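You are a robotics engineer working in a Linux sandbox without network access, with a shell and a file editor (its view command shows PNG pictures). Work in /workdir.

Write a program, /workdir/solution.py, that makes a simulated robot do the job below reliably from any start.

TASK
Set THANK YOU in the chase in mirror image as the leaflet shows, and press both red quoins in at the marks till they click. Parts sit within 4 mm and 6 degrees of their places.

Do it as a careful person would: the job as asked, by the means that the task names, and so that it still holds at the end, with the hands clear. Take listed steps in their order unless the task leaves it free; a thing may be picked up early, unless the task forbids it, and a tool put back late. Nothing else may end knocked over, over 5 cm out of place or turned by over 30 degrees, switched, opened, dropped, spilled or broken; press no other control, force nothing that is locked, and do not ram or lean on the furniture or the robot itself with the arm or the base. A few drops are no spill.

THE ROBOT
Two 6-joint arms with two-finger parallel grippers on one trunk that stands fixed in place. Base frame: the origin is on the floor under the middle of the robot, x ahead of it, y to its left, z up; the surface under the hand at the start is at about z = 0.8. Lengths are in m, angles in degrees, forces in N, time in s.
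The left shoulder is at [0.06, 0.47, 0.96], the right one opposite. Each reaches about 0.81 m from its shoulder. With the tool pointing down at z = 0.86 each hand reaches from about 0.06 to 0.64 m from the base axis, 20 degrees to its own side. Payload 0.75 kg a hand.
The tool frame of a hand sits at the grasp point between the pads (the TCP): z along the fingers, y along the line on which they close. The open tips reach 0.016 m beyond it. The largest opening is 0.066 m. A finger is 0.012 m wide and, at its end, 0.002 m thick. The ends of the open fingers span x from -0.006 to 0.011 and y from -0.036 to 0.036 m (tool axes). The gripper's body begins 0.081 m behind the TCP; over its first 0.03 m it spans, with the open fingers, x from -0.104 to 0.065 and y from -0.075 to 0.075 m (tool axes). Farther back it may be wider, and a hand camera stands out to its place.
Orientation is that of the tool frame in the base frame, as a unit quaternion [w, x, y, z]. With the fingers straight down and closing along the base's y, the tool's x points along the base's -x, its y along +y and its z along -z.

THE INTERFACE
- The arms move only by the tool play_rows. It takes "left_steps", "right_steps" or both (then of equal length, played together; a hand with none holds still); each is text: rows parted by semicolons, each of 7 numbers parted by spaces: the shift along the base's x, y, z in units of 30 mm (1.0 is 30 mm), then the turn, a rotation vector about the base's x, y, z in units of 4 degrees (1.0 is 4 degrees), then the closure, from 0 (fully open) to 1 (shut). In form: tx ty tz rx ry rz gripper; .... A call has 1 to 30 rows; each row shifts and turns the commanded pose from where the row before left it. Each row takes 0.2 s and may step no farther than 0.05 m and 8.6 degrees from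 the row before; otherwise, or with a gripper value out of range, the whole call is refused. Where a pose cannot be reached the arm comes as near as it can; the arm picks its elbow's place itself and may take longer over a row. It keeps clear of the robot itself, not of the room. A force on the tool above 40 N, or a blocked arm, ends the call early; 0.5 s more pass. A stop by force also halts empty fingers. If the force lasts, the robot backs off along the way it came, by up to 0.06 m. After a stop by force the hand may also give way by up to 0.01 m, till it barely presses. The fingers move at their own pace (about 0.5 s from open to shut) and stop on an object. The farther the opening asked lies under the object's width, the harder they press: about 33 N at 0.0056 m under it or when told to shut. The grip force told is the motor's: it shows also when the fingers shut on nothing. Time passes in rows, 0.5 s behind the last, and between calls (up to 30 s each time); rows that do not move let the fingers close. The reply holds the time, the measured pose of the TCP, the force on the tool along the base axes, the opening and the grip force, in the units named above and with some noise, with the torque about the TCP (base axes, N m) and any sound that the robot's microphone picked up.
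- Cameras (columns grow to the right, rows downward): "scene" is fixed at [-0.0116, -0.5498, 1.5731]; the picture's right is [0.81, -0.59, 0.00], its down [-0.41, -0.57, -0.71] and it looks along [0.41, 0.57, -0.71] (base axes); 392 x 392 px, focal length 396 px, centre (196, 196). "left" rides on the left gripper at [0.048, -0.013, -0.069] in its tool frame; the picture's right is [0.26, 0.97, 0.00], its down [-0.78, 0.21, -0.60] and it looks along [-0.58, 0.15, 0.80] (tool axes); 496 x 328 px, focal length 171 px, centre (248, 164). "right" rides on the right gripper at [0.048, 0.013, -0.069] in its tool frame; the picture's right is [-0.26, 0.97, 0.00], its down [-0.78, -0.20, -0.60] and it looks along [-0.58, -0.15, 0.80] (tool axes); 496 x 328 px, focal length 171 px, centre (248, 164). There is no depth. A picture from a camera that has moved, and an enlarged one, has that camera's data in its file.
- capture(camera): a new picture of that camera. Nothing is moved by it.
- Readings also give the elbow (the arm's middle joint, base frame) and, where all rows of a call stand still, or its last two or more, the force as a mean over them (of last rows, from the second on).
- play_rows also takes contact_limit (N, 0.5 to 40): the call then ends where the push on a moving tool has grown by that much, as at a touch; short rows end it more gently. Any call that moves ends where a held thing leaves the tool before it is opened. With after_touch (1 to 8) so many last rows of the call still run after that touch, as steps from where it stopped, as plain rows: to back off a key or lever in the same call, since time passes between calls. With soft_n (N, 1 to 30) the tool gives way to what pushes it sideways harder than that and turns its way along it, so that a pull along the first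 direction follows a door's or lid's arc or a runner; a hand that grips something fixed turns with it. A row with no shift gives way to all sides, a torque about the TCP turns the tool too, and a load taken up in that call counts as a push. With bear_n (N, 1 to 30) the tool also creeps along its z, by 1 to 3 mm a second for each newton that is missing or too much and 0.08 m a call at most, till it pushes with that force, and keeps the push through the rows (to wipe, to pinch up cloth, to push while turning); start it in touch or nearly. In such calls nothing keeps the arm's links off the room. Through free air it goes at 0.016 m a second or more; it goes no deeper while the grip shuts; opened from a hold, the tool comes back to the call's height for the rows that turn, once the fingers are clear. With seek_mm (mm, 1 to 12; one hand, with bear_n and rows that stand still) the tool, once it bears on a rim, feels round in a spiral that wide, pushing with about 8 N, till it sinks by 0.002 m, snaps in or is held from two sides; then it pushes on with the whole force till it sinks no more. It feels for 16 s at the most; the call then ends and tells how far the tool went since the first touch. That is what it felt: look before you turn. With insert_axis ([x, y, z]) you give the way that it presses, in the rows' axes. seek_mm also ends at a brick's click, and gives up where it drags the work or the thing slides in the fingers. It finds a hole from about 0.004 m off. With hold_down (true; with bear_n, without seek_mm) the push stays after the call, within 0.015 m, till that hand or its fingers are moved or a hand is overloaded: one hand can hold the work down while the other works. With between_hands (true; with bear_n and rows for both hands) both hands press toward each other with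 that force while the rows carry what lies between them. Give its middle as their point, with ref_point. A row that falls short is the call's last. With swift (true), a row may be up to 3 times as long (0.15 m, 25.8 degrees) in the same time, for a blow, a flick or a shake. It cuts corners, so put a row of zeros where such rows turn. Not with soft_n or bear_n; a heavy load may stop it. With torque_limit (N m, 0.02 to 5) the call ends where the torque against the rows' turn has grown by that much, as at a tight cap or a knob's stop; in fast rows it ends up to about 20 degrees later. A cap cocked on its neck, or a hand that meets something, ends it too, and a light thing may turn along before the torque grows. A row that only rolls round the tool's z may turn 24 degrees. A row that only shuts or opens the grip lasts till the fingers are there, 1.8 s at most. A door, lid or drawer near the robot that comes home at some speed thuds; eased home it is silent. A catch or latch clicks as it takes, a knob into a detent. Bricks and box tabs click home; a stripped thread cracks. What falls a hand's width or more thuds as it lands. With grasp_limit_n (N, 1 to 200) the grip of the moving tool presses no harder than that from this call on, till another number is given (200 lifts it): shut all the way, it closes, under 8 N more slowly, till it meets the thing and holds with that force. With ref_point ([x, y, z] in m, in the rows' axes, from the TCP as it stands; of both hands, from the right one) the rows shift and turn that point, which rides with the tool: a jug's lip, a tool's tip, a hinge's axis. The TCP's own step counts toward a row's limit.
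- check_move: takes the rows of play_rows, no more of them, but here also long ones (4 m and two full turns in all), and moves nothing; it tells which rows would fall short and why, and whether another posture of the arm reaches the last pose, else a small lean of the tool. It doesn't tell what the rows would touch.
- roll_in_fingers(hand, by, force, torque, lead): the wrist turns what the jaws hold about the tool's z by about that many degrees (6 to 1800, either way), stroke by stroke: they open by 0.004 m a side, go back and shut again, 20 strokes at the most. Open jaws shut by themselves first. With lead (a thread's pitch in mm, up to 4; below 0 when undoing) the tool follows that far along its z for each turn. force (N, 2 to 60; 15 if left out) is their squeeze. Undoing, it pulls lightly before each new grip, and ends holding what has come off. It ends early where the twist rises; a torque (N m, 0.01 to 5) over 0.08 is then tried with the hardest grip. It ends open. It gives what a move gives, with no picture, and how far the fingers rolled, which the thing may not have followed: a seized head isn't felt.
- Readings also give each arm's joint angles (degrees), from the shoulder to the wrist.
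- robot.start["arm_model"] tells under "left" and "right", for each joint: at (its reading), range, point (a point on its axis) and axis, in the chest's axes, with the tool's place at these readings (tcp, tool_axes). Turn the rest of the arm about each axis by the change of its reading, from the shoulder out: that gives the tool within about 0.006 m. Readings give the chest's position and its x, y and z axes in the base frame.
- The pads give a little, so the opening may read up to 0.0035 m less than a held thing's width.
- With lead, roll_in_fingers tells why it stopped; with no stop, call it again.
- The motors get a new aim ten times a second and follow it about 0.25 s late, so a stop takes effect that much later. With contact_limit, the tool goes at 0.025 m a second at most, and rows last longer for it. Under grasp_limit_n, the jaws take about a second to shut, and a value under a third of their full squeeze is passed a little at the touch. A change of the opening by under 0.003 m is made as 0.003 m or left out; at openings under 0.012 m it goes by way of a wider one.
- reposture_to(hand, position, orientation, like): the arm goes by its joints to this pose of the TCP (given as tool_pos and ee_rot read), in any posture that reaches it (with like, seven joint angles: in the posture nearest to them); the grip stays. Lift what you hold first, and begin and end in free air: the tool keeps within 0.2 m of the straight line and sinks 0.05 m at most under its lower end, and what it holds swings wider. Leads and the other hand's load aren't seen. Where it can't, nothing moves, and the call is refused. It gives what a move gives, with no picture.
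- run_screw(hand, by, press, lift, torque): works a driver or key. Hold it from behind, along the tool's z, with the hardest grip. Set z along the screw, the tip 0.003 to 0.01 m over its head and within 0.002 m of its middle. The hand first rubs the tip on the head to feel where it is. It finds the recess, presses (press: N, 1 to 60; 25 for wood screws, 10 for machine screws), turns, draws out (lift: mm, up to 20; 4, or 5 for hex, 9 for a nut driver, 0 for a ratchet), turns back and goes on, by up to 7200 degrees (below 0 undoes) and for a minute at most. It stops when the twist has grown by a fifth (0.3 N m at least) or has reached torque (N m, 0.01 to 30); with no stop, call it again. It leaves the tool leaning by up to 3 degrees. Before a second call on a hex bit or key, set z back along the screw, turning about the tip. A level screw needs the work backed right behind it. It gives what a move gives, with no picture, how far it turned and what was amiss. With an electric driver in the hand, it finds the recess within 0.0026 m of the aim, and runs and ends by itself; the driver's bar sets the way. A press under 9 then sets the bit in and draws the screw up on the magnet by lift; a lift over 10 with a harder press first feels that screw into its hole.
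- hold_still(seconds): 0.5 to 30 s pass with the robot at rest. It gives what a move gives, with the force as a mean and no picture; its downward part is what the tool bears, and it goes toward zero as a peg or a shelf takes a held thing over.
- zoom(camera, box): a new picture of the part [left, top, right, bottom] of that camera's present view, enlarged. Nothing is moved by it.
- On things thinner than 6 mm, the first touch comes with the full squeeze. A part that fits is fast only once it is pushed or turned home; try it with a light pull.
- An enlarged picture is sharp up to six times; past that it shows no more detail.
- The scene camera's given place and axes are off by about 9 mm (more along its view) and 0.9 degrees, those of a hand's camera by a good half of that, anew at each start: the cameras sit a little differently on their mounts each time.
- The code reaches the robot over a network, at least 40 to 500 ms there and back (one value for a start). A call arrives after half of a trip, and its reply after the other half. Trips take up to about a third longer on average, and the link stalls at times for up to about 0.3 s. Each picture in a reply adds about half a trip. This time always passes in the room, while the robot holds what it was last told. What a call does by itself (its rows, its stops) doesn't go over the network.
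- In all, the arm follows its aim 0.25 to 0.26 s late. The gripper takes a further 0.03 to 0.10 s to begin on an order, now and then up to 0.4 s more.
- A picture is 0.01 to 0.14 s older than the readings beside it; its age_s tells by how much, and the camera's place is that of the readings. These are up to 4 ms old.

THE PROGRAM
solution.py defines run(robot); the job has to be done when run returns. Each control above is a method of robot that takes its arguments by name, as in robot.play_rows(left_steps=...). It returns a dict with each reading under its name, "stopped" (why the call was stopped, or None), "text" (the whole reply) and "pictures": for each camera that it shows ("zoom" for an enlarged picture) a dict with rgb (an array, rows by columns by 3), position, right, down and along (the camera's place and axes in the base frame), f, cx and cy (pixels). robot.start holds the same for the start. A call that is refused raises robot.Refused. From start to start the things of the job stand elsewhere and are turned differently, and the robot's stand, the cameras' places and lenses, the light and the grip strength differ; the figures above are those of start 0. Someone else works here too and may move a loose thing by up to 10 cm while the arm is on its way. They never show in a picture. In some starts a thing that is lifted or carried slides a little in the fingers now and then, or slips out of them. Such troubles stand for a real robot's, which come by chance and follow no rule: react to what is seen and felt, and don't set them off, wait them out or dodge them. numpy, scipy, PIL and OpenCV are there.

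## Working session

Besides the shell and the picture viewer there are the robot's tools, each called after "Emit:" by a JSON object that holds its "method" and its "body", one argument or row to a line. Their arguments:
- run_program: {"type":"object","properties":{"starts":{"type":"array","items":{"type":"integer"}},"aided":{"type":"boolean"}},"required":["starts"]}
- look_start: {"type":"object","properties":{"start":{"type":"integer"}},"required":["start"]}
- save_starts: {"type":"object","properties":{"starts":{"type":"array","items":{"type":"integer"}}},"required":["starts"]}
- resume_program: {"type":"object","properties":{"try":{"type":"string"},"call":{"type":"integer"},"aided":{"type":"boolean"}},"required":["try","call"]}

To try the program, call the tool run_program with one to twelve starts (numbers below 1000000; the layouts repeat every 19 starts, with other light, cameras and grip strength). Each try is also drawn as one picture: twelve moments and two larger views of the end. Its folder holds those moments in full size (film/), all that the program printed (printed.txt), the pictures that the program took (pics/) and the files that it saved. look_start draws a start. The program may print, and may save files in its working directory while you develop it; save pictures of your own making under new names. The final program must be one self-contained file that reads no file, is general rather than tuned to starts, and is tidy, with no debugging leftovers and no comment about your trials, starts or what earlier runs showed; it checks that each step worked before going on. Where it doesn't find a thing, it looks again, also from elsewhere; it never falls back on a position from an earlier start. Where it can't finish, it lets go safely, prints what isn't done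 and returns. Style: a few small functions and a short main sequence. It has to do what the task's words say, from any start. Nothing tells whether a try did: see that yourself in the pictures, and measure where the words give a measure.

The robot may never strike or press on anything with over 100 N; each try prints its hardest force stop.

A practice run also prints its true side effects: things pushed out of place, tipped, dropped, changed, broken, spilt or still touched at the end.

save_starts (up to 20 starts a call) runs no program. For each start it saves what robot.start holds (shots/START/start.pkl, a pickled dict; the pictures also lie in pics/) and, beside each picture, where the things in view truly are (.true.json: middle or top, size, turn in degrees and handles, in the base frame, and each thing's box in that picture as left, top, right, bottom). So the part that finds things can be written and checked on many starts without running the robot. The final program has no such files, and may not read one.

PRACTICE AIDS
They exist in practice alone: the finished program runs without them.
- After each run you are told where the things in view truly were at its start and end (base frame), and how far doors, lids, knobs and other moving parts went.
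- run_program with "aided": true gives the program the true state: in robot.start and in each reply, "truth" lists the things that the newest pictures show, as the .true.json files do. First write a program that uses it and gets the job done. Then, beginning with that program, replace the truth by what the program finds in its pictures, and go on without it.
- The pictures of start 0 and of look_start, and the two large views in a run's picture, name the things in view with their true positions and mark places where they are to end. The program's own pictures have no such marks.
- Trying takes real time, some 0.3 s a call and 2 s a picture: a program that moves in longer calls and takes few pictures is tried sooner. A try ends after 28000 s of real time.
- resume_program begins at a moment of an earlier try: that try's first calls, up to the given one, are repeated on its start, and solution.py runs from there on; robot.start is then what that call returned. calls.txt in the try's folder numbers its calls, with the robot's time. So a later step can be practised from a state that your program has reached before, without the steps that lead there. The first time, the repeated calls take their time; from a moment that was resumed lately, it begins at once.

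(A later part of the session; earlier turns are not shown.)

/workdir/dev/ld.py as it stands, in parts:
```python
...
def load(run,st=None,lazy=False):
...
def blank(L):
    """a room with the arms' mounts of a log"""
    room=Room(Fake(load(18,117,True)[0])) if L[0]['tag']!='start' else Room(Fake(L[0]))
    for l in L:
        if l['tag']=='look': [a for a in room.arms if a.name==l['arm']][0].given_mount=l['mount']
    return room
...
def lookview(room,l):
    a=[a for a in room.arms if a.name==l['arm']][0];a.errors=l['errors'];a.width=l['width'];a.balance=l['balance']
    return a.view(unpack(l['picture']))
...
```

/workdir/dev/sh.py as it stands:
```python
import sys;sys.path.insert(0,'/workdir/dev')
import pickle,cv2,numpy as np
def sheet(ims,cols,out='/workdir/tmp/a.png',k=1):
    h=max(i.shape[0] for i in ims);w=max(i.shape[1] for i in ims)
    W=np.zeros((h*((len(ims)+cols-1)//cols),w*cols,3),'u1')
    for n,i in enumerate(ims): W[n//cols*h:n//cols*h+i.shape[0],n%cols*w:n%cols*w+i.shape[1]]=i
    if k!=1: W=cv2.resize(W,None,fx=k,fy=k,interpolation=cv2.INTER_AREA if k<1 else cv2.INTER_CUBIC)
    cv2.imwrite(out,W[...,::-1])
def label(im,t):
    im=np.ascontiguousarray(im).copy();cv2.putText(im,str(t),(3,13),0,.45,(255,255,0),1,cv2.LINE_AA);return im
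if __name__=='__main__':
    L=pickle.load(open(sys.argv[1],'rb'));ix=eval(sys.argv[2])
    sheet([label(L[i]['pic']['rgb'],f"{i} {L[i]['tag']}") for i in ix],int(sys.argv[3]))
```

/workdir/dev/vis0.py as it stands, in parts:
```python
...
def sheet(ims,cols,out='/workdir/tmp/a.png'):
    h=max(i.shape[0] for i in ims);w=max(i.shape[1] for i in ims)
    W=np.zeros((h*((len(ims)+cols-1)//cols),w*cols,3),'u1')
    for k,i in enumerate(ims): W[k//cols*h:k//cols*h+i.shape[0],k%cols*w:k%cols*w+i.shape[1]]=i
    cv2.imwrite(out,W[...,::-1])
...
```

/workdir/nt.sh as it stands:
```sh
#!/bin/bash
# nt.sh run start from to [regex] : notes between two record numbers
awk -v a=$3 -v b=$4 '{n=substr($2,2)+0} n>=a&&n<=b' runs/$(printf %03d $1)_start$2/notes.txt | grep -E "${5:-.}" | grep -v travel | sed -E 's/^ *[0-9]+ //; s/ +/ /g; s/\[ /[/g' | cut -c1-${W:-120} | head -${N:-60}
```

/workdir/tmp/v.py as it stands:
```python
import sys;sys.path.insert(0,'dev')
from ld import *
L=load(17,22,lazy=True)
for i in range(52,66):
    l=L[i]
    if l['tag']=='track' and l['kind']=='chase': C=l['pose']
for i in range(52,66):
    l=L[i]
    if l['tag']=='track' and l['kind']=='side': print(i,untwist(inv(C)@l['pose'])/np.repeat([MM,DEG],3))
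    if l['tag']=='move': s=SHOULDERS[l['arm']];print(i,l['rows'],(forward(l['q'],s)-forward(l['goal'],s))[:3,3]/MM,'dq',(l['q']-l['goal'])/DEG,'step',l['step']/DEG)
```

```bash
cd /workdir && N=110 W=130 ./nt.sh 44 327 526 955 "TROUBLE|flat|drawn|=====|track chase.*(JUMP| 0\.[0-3])|face|plan" ; cat dev/v.py
```

```text
#526 ===== spacer 9
#526 plan spacer right hand_over (inf 3.785)
#536 plan spacer right hand_over (3.558)
#547 plan spacer left insert (0.536)
#549 face right 242 True
#553 track chase [-0.4 0.4 0.1 -0. -0.1 -0. ] 0.647 gain [-0.] 
#554 track chase [-0. -0.8 -0.5 -0.3 0.1 0. ] 0.591 gain [2.] 
#556 plan spacer left insert (14.769)
#558 face right 266 True
#562 track chase [-0.1 0.1 0.5 0. 0. -0. ] 0.646 gain [0.] 
#563 track chase [-0.9 1.1 0.8 0.2 -0.3 0.7] 0.593 gain [-0.] 
#569 track chase [0.4 0.2 0.8 0.5 0. -0.3] 0.580 gain [-1.] 
#570 track chase [-1. 2.7 1.6 0.1 -0. 0.4] 0.584 gain [2.] 
#576 track chase [-12.9 10.9 0.1 1.7 -2.3 3.9] 0.607 gain [45.] JUMP1
#577 track chase [-15.6 6.8 -3.7 0.6 -1.4 4.6] 0.565 gain [56.] JUMP1
#578 TROUBLE the chase is not where it was
#586 flat [0.56 0.0032 0.7999] (0.522 0.422 336.139)
#586 plan spacer left insert (18.578)
#587 face right 237 True
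#591 track chase [-0.3 0.6 0.2 0. -0.1 -0.1] 0.610 gain [0.] 
#592 track chase [-0.5 -0.1 -0.6 -0.2 0.2 -0. ] 0.564 gain [1.] 
#599 track chase [-0. -0.4 -0.3 -0.1 0.1 0. ] 0.510 gain [2.] 
#605 track chase [-4.5 11.5 1.3 -0. 1.5 -0.7] 0.477 gain [27.] JUMP1
#606 track chase [-10.1 8.2 -3.3 -1. -0.2 1.5] 0.558 gain [16.] JUMP1
#607 TROUBLE the chase is not where it was
#615 flat [0.5704 -0.0075 0.7996] (0.543 0.442 295.202)
#615 plan spacer left insert (6.348)
#616 face right 238 True
#620 track chase [-0.3 0.2 0.4 0.1 -0.2 -0. ] 0.609 gain [0.] 
#621 track chase [-0.5 -0.1 -0.4 -0.2 0.2 -0.1] 0.622 gain [-2.] 
#642 track chase [-2. 3.1 -0.9 -0.3 0.1 0.2] 0.644 gain [8.] 
#650 track chase [-3.3 5.5 -0.7 -0.1 0.1 -0.1] 0.490 gain [5.] 
#654 track chase [-0.3 0.2 -0.4 -0.1 -0.1 -0. ] 0.620 gain [1.] 
#657 ===== heart 10
#657 plan heart left insert (3.913 inf)
#666 plan heart left insert (2.874)
#674 track chase [-0.3 0.1 -0.9 0.1 -0.1 -0.1] 0.417 gain [11.] 
#679 track chase [-0. -0.3 -0.5 -0.1 -0.2 0.1] 0.499 gain [2.] 
#682 ===== U 11
#682 plan U left set_down (6.234)
#691 plan U left set_down (5.653)
#700 plan U left insert (2.570)
#709 plan U left insert (2.037)
#712 track chase [0.1 0.4 -0.6 -0.1 -0.3 -0.1] 0.561 gain [1.] 
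#717 track chase [-0.1 0. -0.5 0.1 -0. -0.1] 0.645 gain [0.] 
#722 track chase [-0. -0.1 -0.6 0. -0.3 0.1] 0.448 gain [0.] 
#725 ===== O 12
#725 plan O left insert (2.263)
#734 plan O left insert (1.639)
#737 track chase [0.4 0.3 -0.2 -0.1 -0.2 0. ] 0.597 gain [-0.] 
#742 track chase [-0.1 0.3 -0.2 -0.1 -0. 0. ] 0.654 gain [-0.] 
#747 track chase [0. -0.3 -0.4 -0.3 -0.3 0.1] 0.605 gain [1.] 
#750 ===== Y 13
#750 plan Y left set_down (6.462)
#759 plan Y left set_down (4.469)
#768 plan Y left insert (1.708)
#777 plan Y left insert (1.425)
#780 track chase [0.2 -0. -0.7 -0.2 -0.1 -0.1] 0.557 gain [3.] 
#785 track chase [-0.3 0.2 -0.4 -0.1 -0.1 -0. ] 0.638 gain [1.] 
#790 track chase [-0.1 -0.2 -0.4 -0.2 -0.3 0.1] 0.563 gain [2.] 
#793 ===== heart 14
#793 plan heart left set_down (8.357)
#802 plan heart left set_down (8.314)
#811 plan heart left insert (5.267)
#820 plan heart left insert (3.469)
#823 track chase [1.3 -0.5 -6.3 -3.1 -1.6 -0.4] 0.498 gain [20.] JUMP1
#824 TROUBLE the chase is not where it was
#830 flat [0.5758 -0.0143 0.8001] (0.481 0.403 329.872)
#830 plan heart left insert (3.667)
#833 track chase [-0.2 -0.7 -7.8 -1.7 -1.2 -0. ] 0.506 gain [23.] JUMP1
#834 TROUBLE the chase is not where it was
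#840 flat [0.5764 -0.0144 0.8 ] (0.529 0.540 309.547)
#840 plan heart left insert (4.328)
#843 track chase [0.8 -0.6 -5.8 -2.4 -0.5 -0.3] 0.525 gain [21.] JUMP1
#844 TROUBLE the chase is not where it was
#850 flat [0.5761 -0.0143 0.7999] (0.485 0.412 322.030)
#850 plan heart left insert (5.210)
#853 track chase [0.7 -0.3 -5.9 -1.9 -0.6 -0.5] 0.500 gain [21.] JUMP1
#854 TROUBLE the chase is not where it was
#860 flat [0.5759 -0.0148 0.7998] (0.522 0.480 347.715)
#860 plan heart left insert (4.736)
#863 track chase [-2.3 -1.2 -6.8 -2.4 0.9 -0.1] 0.505 gain [20.] JUMP1
#864 TROUBLE the chase is not where it was
#870 flat [0.576 -0.0142 0.8 ] (0.521 0.478 312.354)
#870 plan heart left insert (6.152)
#873 track chase [0.5 -0.7 -5.9 -3.1 -1.3 -0.1] 0.489 gain [21.] JUMP1
#874 TROUBLE the chase is not where it was
#880 flat [0.5759 -0.0145 0.8004] (0.491 0.406 339.461)
#880 plan heart left insert (5.762)
#883 track chase [0.6 -0.7 -5.1 -2.5 -0.7 -0.2] 0.526 gain [24.] JUMP1
#884 TROUBLE the chase is not where it was
#890 flat [0.5759 -0.0146 0.8002] (0.557 0.466 343.435)
#890 plan heart left insert (6.878)
#893 track chase [-1.4 -0.9 -4.9 -2.9 -0.5 -0.4] 0.492 gain [21.] JUMP1
#894 TROUBLE the chase is not where it was
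#900 flat [0.5761 -0.0146 0.7997] (0.502 0.462 347.838)
#900 plan heart left insert (6.737)
#903 track chase [0.5 -0.9 -5.2 -2.8 -0.4 -0.5] 0.503 gain [22.] JUMP1
#904 TROUBLE the chase is not where it was
#910 flat [0.576 -0.0146 0.7999] (0.461 0.413 310.014)
#910 plan heart left set_down (8.458)
#919 plan heart left insert (6.885)
#928 plan heart left insert (8.102)
#931 track chase [0.5 -0.3 -0.3 -0. 0.3 0.2] 0.608 gain [7.] 
#936 track chase [-0.3 -0.3 -1.2 -0.1 0.2 -0. ] 0.525 gain [1.] 
#939 TROUBLE the FALSE 1
#941 track chase [-6.4 -3.6 -7.6 -1. 4.5 0.2] 0.523 gain [17.] JUMP1
#942 TROUBLE the chase is not where it was
#948 flat [0.5758 -0.0146 0.7998] (0.624 0.559 321.330)
#950 track chase [0.4 0.2 -0.8 -0.1 -0.1 -0. ] 0.628 gain [1.] 
# v.py run start cols k idx... : the look at or before each record number, with the tracks that follow it (idx+'p': plain)
from ld import *
L=load(int(sys.argv[1]),int(sys.argv[2]),lazy=True);room=blank(L);ims=[];k=float(sys.argv[4])
for a in sys.argv[5:]:
    plain=a.endswith('p');i=min(int(a.rstrip('p')),len(L)-1)
    while L[i]['tag']!='look': i-=1
    v=lookview(room,L[i]);items=[];j=i+1;txt=f'#{i} {L[i]["arm"][0]}'
    v.rgb=np.uint8(255*(v.rgb/255)**.75)
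    while j<len(L) and L[j]['tag']=='track':
        t=L[j];th=Thing(t['kind'],t['pose']);sh=copy.copy(th.shape);sh.edges=sh.edges[unhidden(v,th,[Thing(*o) for o in t['others']]).edges]
        items.append((sh,t['pose'],(0,255,255) if t['kind']!='chase' else (0,255,0)));txt+=' %s %.2f'%(t['kind'],t['support'][0]);j+=1
    if not plain: v.rgb[v.free==0]//=np.uint8((1,1,2))
    ims.append(label(draw(v,[] if plain else items,k),txt))
sheet(ims,int(sys.argv[3]))
```

```bash
cd /workdir && N=70 W=140 ./nt.sh 44 327 547 657 "inserted|slid|TROUBLE|track spacer|plan|placed|clasp"; cd dev; python3 v.py 44 327 4 0.9 549 554 568 569 575 576 598 604 627 636 643 654
```

```text
#547 plan spacer left insert (0.536)
#555 track spacer [-3.2 -0.3 7.8 0.6 0.4 0.2] 0.615 gain [1. -49. -1. 4. -59.] 
#556 plan spacer left insert (14.769)
#564 track spacer [1.3 -0.7 1.5 0.3 -0.8 -0. ] 0.603 gain [-5. -51. -5. -3. -64.] 
#571 track spacer [-2.2 0.1 -0.8 -0.3 0.8 0. ] 0.702 gain [1. -45. -32. -37. -52.] 
#572 inserted spacer (0 0.067 15) rise 4.515 4.629 [0.3 -2.7 7.1 -0.4 -0. 0.2]
#578 TROUBLE the chase is not where it was
#586 plan spacer left insert (18.578)
#593 track spacer [1. 0. -0.4 -0.1 0. 0.1] 0.582 gain [0. -52. -5. -5. -68.] 
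#600 track spacer [-1.3 -0.1 -3.4 0.7 0.3 -0. ] 0.594 gain [2. -43. -18. 1. -45.] 
#601 inserted spacer (0 0.071 15) rise 4.704 5.922 [-1.1 -4.7 7.4 -1. -0.3 -0.5]
#607 TROUBLE the chase is not where it was
#615 plan spacer left insert (6.348)
#622 track spacer [1.4 0.6 3.6 -0.6 -0.4 0.1] 0.597 gain [3. -55. -5. -1. -66.] 
#629 track spacer [-1.5 -0.4 -2.1 0.4 0.1 -0.2] 0.665 gain [0. -45. -26. 4. -47.] 
#630 inserted spacer (0 0.067 15) rise 4.689 5.964 [1.5 -3.5 7.7 -1.2 -0.5 0.1]
#636 track spacer [1.5 0.4 2.9 -0.3 -1.6 -0.7] 0.714 gain [4. -34. -23. -12. -36.] 
#637 slid 9.099 11.092 7.380
#643 track spacer [-0.8 -0.1 -2.1 0.1 0. 1.3] 0.714 gain [3. -31. -14. -9. -42.] 
#644 slid 3.750 5.353 7.380
#655 track spacer [-0.2 -6.7 0. 0.8 0.1 -0.6] 0.639 gain [10. -93. -12. -103. -116. -4. -35. -63. -60. -53. -67.] 
#656 placed spacer [-0.2 -6.7 0. 0.8 0.1 -0.6] 0.639 
#657 plan heart left insert (3.913 inf)
```

View /workdir/tmp/a.png

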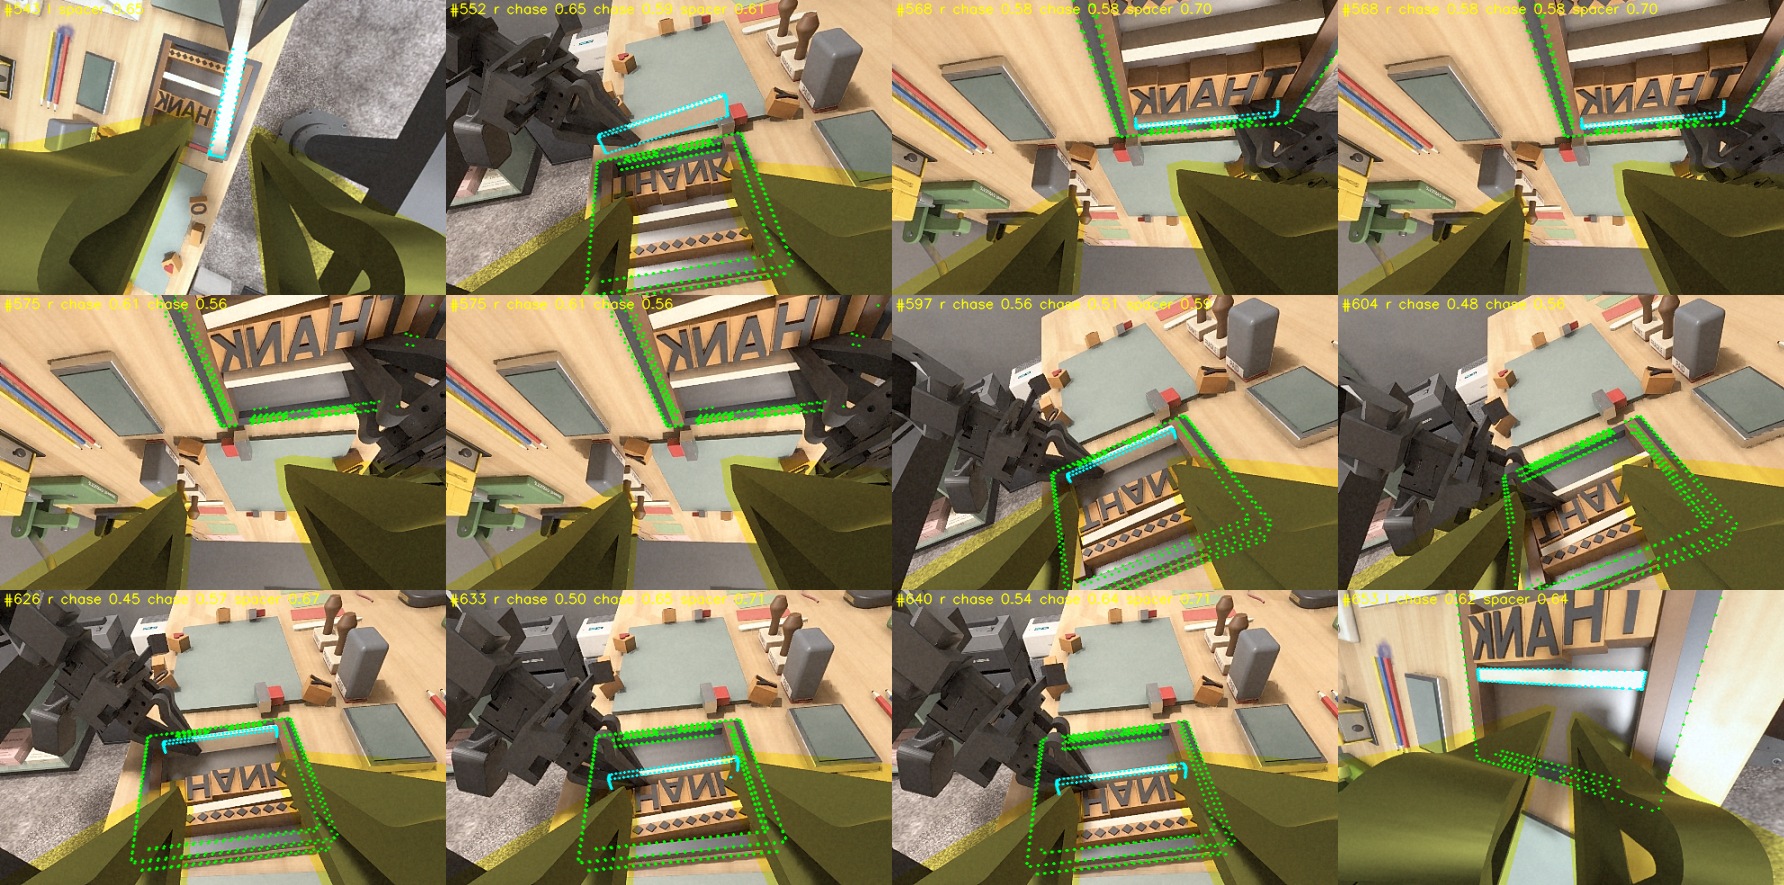

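```bash
cd /workdir && cat runs/03[3-9]_*/notes.txt runs/044_*/notes.txt | grep inserted | awk '{for(i=1;i<=NF;i++)if($i=="rise"){r=$(i+1)}; k=($4=="side"||$4=="spacer"||$4=="border"||$4=="blue")?"stick":($4=="quoin"?"quoin":"block"); n[k]++; if(r>1.5)a[k]++; if(r>3)b[k]++}END{for(k in n)print k,n[k],a[k]+0,b[k]+0}'; grep -H "plan .* insert (" runs/03[3-9]_*/notes.txt runs/044_*/notes.txt | awk '{s=$0; sub(/.*insert \(/,"",s); sub(/\)/,"",s); n=split(s,p," "); m=99; for(i=1;i<=n;i++) if(p[i]!="inf"&&p[i]+0<m)m=p[i]+0; if(m>7)print $1,$3,$5,$6,m}' | sed 's/runs\///; s/\/notes.txt://' | head -40; cd dev; python3 - <<'E'
from ld import *
def show(run,st,idx):
    L=load(run,st,lazy=True);room=blank(L);out=[]
    for i in idx:
        while L[i]['tag']!='look': i-=1
        v=lookview(room,L[i]);im=np.uint8(255*(v.rgb/255)**.75);out.append(label(im,f'{st} #{i}'))
    return out
sheet(show(44,324,[824,830,836,838,840,842])+show(44,335,[445,451,457,459,461,463]),4)
E
```

```text
quoin 73 39 7
block 405 42 6
stick 354 35 18
034_start213 #446 spacer left 13.101
034_start213 #673 spacer left 16.742
034_start213 #796 blue left 14.847
035_start249 #432 side right 9.397
044_start327 #556 spacer left 14.769
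044_start327 #586 spacer left 18.578
044_start327 #928 heart left 8.102
044_start329 #804 blue left 9.663
```

View /workdir/tmp/a.png

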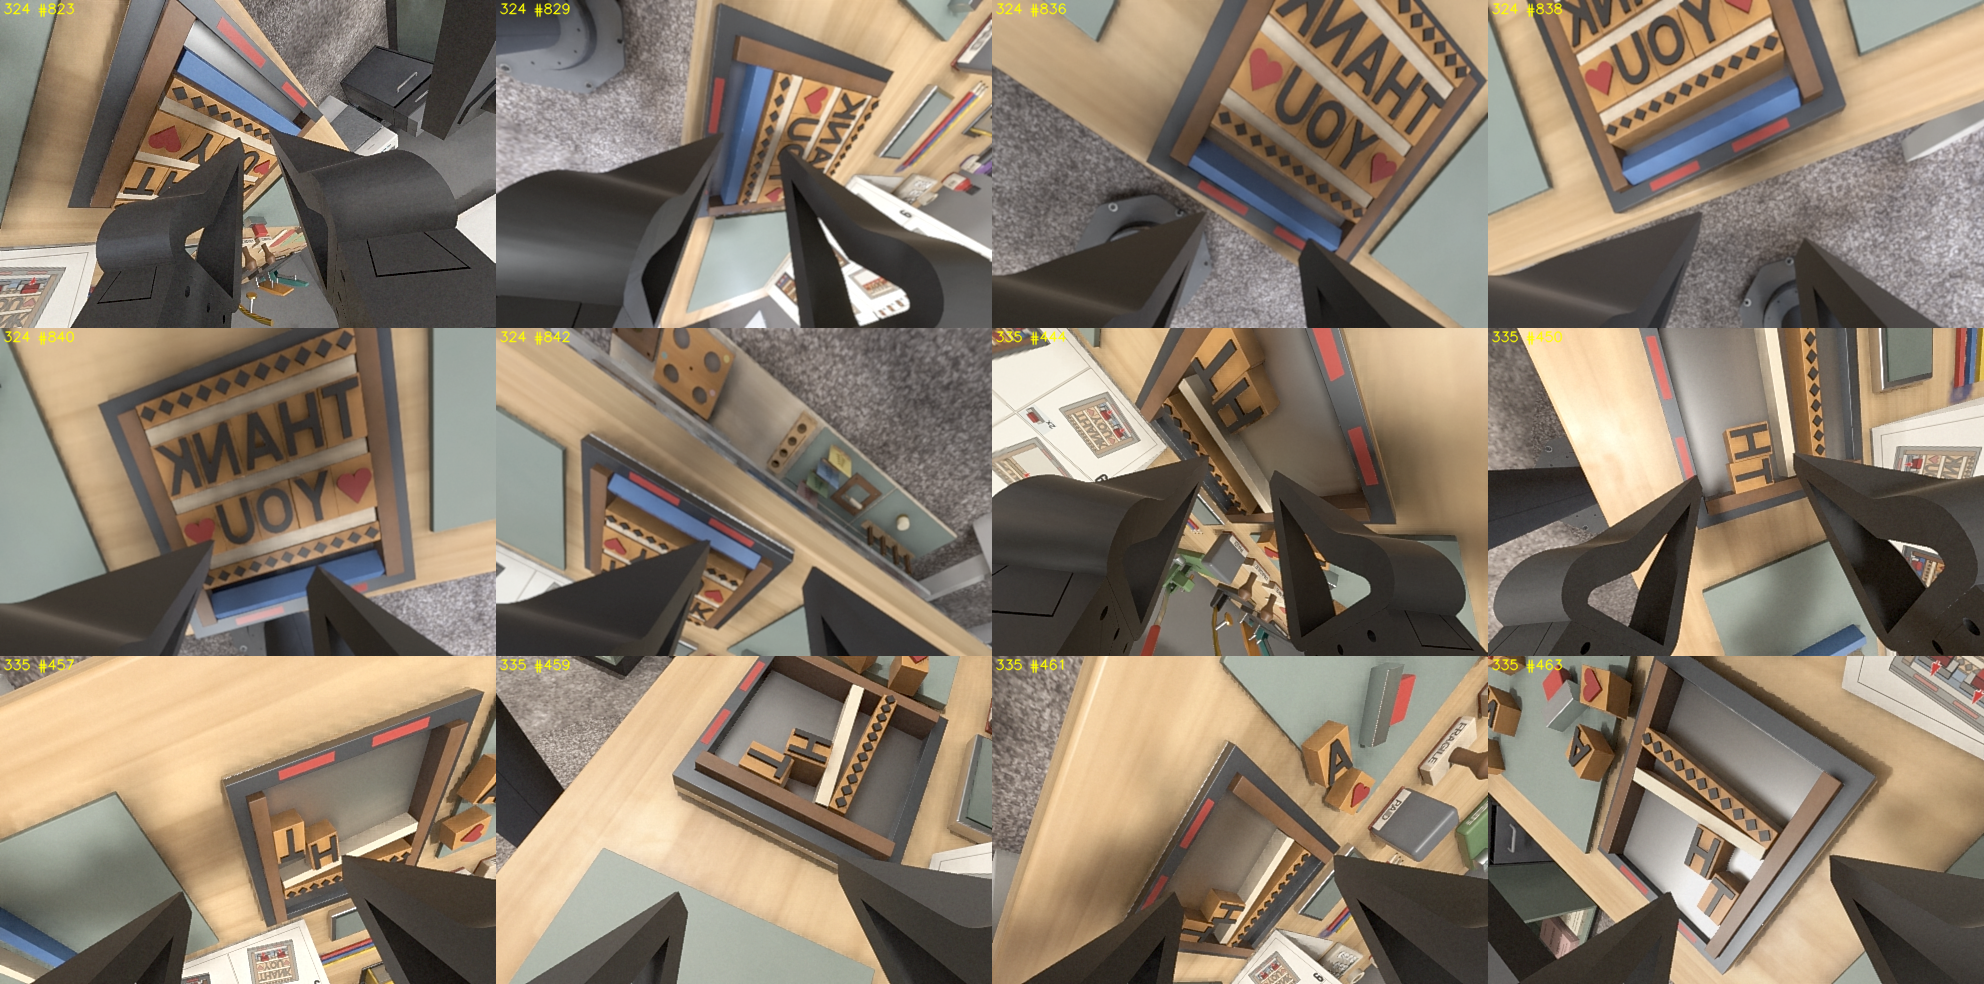

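```bash
cd /workdir && sed -n '1,160p' src/find.py; sed -n '196,220p' src/find.py
```

```text
from vision import *  #DEVIMPORT


# ---------------------------------------------------------------- finding loose parts

class Thing:
    """Something on the table; its readings hold a (merit, pose) for each kind that it might be."""

    def __init__(self, kind, pose, readings=None):
        self.kind, self.pose, self.readings = kind, pose, readings

    @property
    def shape(self):
        return SHAPES[self.kind]

    @property
    def middle(self):
        return middles(self.shape, self.pose)


QUARTERS = frame(Rotation.create_group("O").as_matrix())
LOW, HIGH = 0.804, 0.825  # about where parts rest: on the table or a mat, and on top of the form


def lowest(shape, poses):
    return apply(poses, shape.hull)[..., 2].min(-1)


def middles(shape, poses):
    return apply(poses, shape.middle[None])[..., 0, :]


def seated(shape, poses, height):
    poses = poses.copy()
    poses[..., 2, 3] += height - lowest(shape, poses)
    return poses


def distinct(shape, poses, merits, count, apart):
    """The best poses that stand apart from each other."""
    order, places, kept = np.argsort(-merits)[:2000], middles(shape, poses), []
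    while len(order) and len(kept) < count:
        kept.append(order[0])
        order = order[norm(((places[order] - places[order[0]]) @ poses[order[0], :3, :3]) / apart, axis=1) > 1]
    return poses[kept]


def oddness(shape, poses, level):
    """The price of poses in which a part leans, floats, is sunk below the level or stands on its face."""
    afloat = np.maximum(abs(lowest(shape, poses) - level) / MM - 6, 0)
    leaning = np.minimum((1 - abs(poses[:, 2, :3]).max(1)) / 0.004, 1)
    return 3 * afloat ** 2 + 8 * leaning + 30 * (poses[:, 2, 2] < -0.4)


def levelled(shape, poses):
    """The poses turned about the part's middle to lie flat on their lowest face."""
    R = poses[:, :3, :3]
    axis = R[np.arange(len(R)), :, abs(R[:, 2]).argmax(1)]
    spin = np.cross(axis * np.sign(axis[:, 2:]), (0, 0, 1))
    spin *= (np.arccos(abs(axis[:, 2]).clip(0, 1)) / (norm(spin, axis=1) + 1e-9))[:, None]
    return frame(Rotation.from_rotvec(spin).as_matrix() @ R, middles(shape, poses)) @ shift(*-shape.middle)


def hunt(views, shape, poses, count, level):
    """Whittles many guesses down to the best few, improving them on the way."""
    for blur, every, tries, keep in [(2.8, 5, 1, 60), (2.8, 5, 12, 20), (2, 4, 20, 8), (2, 3, 30, 4), (1.4, 2, 40, 2), (1, 2, 40, 1)]:
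        poses, merits = climb(views, shape, poses, [blur], tries, every, cost=lambda poses: oddness(shape, poses, level))
        poses, merits = poses[np.argsort(-merits)], -np.sort(-merits)
        cells, seen = np.round(middles(shape, poses[:20000])[:, :2] / 0.02), collections.Counter()
        ranks = np.array([seen.update([cell]) or seen[cell] for cell in map(tuple, cells)])
        poses = poses[np.flatnonzero(ranks <= keep * (1 if count > 2 else 99))[:keep * count]]
    return np.array([refine(views, shape, pose, 3 * MM * shape.lever)[0] for pose in poses])


def resting(shape, spots, count, level):
    """Random poses of a part that stands, lies or leans over one of the spots."""
    rests = QUARTERS[(abs(QUARTERS[:, 2, :3]) @ shape.size < 0.04) & (QUARTERS[:, 2, 2] > -0.5)]
    odds = 1 + 3 * rests[:, 2, 2].round()
    poses = turn("z", RNG.uniform(0, 2 * np.pi, count)) @ RNG.choice(rests, count, p=odds / odds.sum()) @ shift(*-shape.middle)
    poses = jiggled(shape, poses, RNG.uniform(0, 3 * MM, (count, 1, 1)) * shape.lever * (RNG.random((count, 1, 1)) < 0.6), 2)[:, 1]
    poses[:, :2, 3] += RNG.choice(spots, count) + RNG.uniform(-2 * MM, 2 * MM, (count, 2))
    return seated(shape, poses, level + RNG.uniform(-4 * MM, 5 * MM, count))


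def colour_share(views, colour, points):
    """In what share of the views each point shows that colour."""
    shown, seen = sum(view.sample(view.evidence(3)[1:-1, 1:-1, [3 + COLOURS.index(colour), 2]] / FULL,
                                  view.pixels(apply(inv(view.camera), points))[None])[0] for view in views).T
    return (shown + seen) / (2 * seen + 0.6)


def support(views, shape, pose, blur=MM):
    """Which share of the shape's edges in view the pictures show, how well the colours fit, and the edges in view."""
    edge, edges, colour, skin = sum(view.score(shape, pose[None], blur) for view in views)[:, 0]
    return edge / (edges + 5), colour / (skin + 5), edges


def seeing(views, shape, pose):
    return [view for view in views if view.score(shape, pose[None], 2 * MM, 3)[1, 0] > 5] or views


def likes(kind):
    """The kinds that a part of this kind might be taken for."""
    return list(GLYPHS) if kind in GLYPHS else [kind]


def lengthwise(views, shape, pose, toll=0):
    """A stick's pose slid along it to where it fits best, which its long edges leave open."""
    steps = np.arange(-60, 61) * shape.stick
    poses = pose @ frame(p=np.outer(steps, (MM, 0, 0)))
    return poses[np.argmax(merit(views, shape, poses, MM) - toll * (abs(steps) > 2))]


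def reread(views, kinds, shape, pose):
    """A found thing read as each of the kinds, with any of its faces up."""
    views, readings = seeing(views, shape, pose), {}
    sites = np.r_[pose[None], levelled(shape, pose[None])]
    if shape.stick:
        sites = (sites[:, None] @ frame(p=np.outer(range(-12, 13, 6), (MM, 0, 0)))).reshape(-1, 4, 4)
    for kind in kinds:
        new = SHAPES[kind]
        cost = functools.partial(oddness, new, level=LOW if lowest(shape, pose) < (LOW + HIGH) / 2 else HIGH)
        poses = (sites[:, None] @ shift(*shape.middle) @ QUARTERS @ shift(*-new.middle)).reshape(-1, 4, 4)
        poses = poses[np.argsort(cost(poses) - merit(views, new, poses, 2.8 * MM, 2))[:max(12, 60 // len(kinds))]]
        poses, merits = climb(views, new, poses, (2, 2, 1.4), 20, 2, cost=cost)
        poses = climb(views, new, poses[np.argsort(-merits)[:max(2, 8 // len(kinds))]], (1.4, 1, 1), 50, 1, cost=cost)[0]
        poses = np.array([refine(views, new, lengthwise(views, new, pose), 3 * MM * new.lever)[0] for pose in poses])
        merits = merit(views, new, poses, MM) - cost(poses)
        readings[kind] = merits.max(), poses[merits.argmax()]
    kind = max(readings, key=lambda kind: readings[kind][0])
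    return Thing(kind, readings[kind][1], readings)


def unhidden(view, thing, others):
    """The view, blind to the points of the thing that are hidden in it."""
    view, shape = copy.copy(view), thing.shape
    points = apply(thing.pose, np.r_[shape.edges[:, 0], shape.skin[:, 0]])
    covered = [hidden((inv(t.pose) @ view.camera)[:3, 3], apply(inv(t.pose), points), t.shape.boxes) for t in [thing, *others]]
    edges, skin = np.split(~np.any(covered, 0), [len(shape.edges)])
    if edges.any() and skin.any():
        view.edges, view.skin = edges, skin
    return view


def fit_near(views, thing, others, sigma):
    """The pose within about sigma of the thing's that fits best, with its merit and its support (none in a wrong colour)."""
    def cost(poses):
        return ((untwist(inv(thing.pose) @ poses) / sigma) ** 2).sum(1)

    views, shape = [unhidden(view, thing, others) for view in views], thing.shape
    poses = jiggled(shape, thing.pose[None], sigma, 600)[0]
    poses = poses[np.argsort(cost(poses) - merit(views, shape, poses, 2 * MM, 2))[:5]]
    poses = np.r_[thing.pose[None], climb(views, shape, poses, (2, 1.4, 1), 30, 2, np.minimum(sigma / shape.lever / (3 * MM), 1), cost)[0]]
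    poses = np.array([refine(views, shape, pose, sigma, centre=thing.pose)[0] for pose in poses])
    merits = merit(views, shape, poses, 0.7 * MM) - cost(poses)
    edges, colours, _ = support(views, shape, poses[merits.argmax()])
    return poses[merits.argmax()], merits.max(), edges * (colours > -0.5)


def track(views, thing, others, sigma, mishaps=(), toll=15):


def find_parts(views, wanted, lo, hi, known, level):
    """Parts like the wanted kinds that the views show between lo and hi, beside the known things."""
    grid = np.mgrid[lo[0]:hi[0]:4 * MM, lo[1]:hi[1]:4 * MM, :1].reshape(3, -1).T + (0, 0, level + 14 * MM)
    for thing in known:
        grid = grid[distances(apply(inv(thing.pose), grid), thing.shape.boxes) > 3 * MM]
    things, families = [], collections.defaultdict(list)
    for kind in wanted:
        families["block" if kind in GLYPHS else "stick" if kind == "border" else kind].append(kind)
    for family, kinds in families.items():
        shape, count = SHAPES[family], int(1.4 * len(kinds) + 3)
        shares = colour_share(views, "red" if family == "quoin" else COLOURS[shape.colour[0]], grid)
        spots = grid[np.argsort(-shares)[:400 + 110 * len(kinds)], :2]
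        poses = hunt(views, shape, resting(shape, spots, 60000, level), 3 * count, level)
        merits = merit(views, shape, poses, MM) - oddness(shape, poses, level)
        things += [reread(views, likes(kinds[0]), shape, pose) for pose in distinct(shape, poses, merits, count, shape.size * 0.4)]
    found = []
    for thing in sorted(things, key=lambda thing: -thing.readings[thing.kind][0]):
        edges, colours, _ = support(views, thing.shape, thing.pose)
        if edges > 0.28 and colours > -0.1 and not any(overlap(thing, other) for other in known + found):
            found.append(thing)
    return found
```

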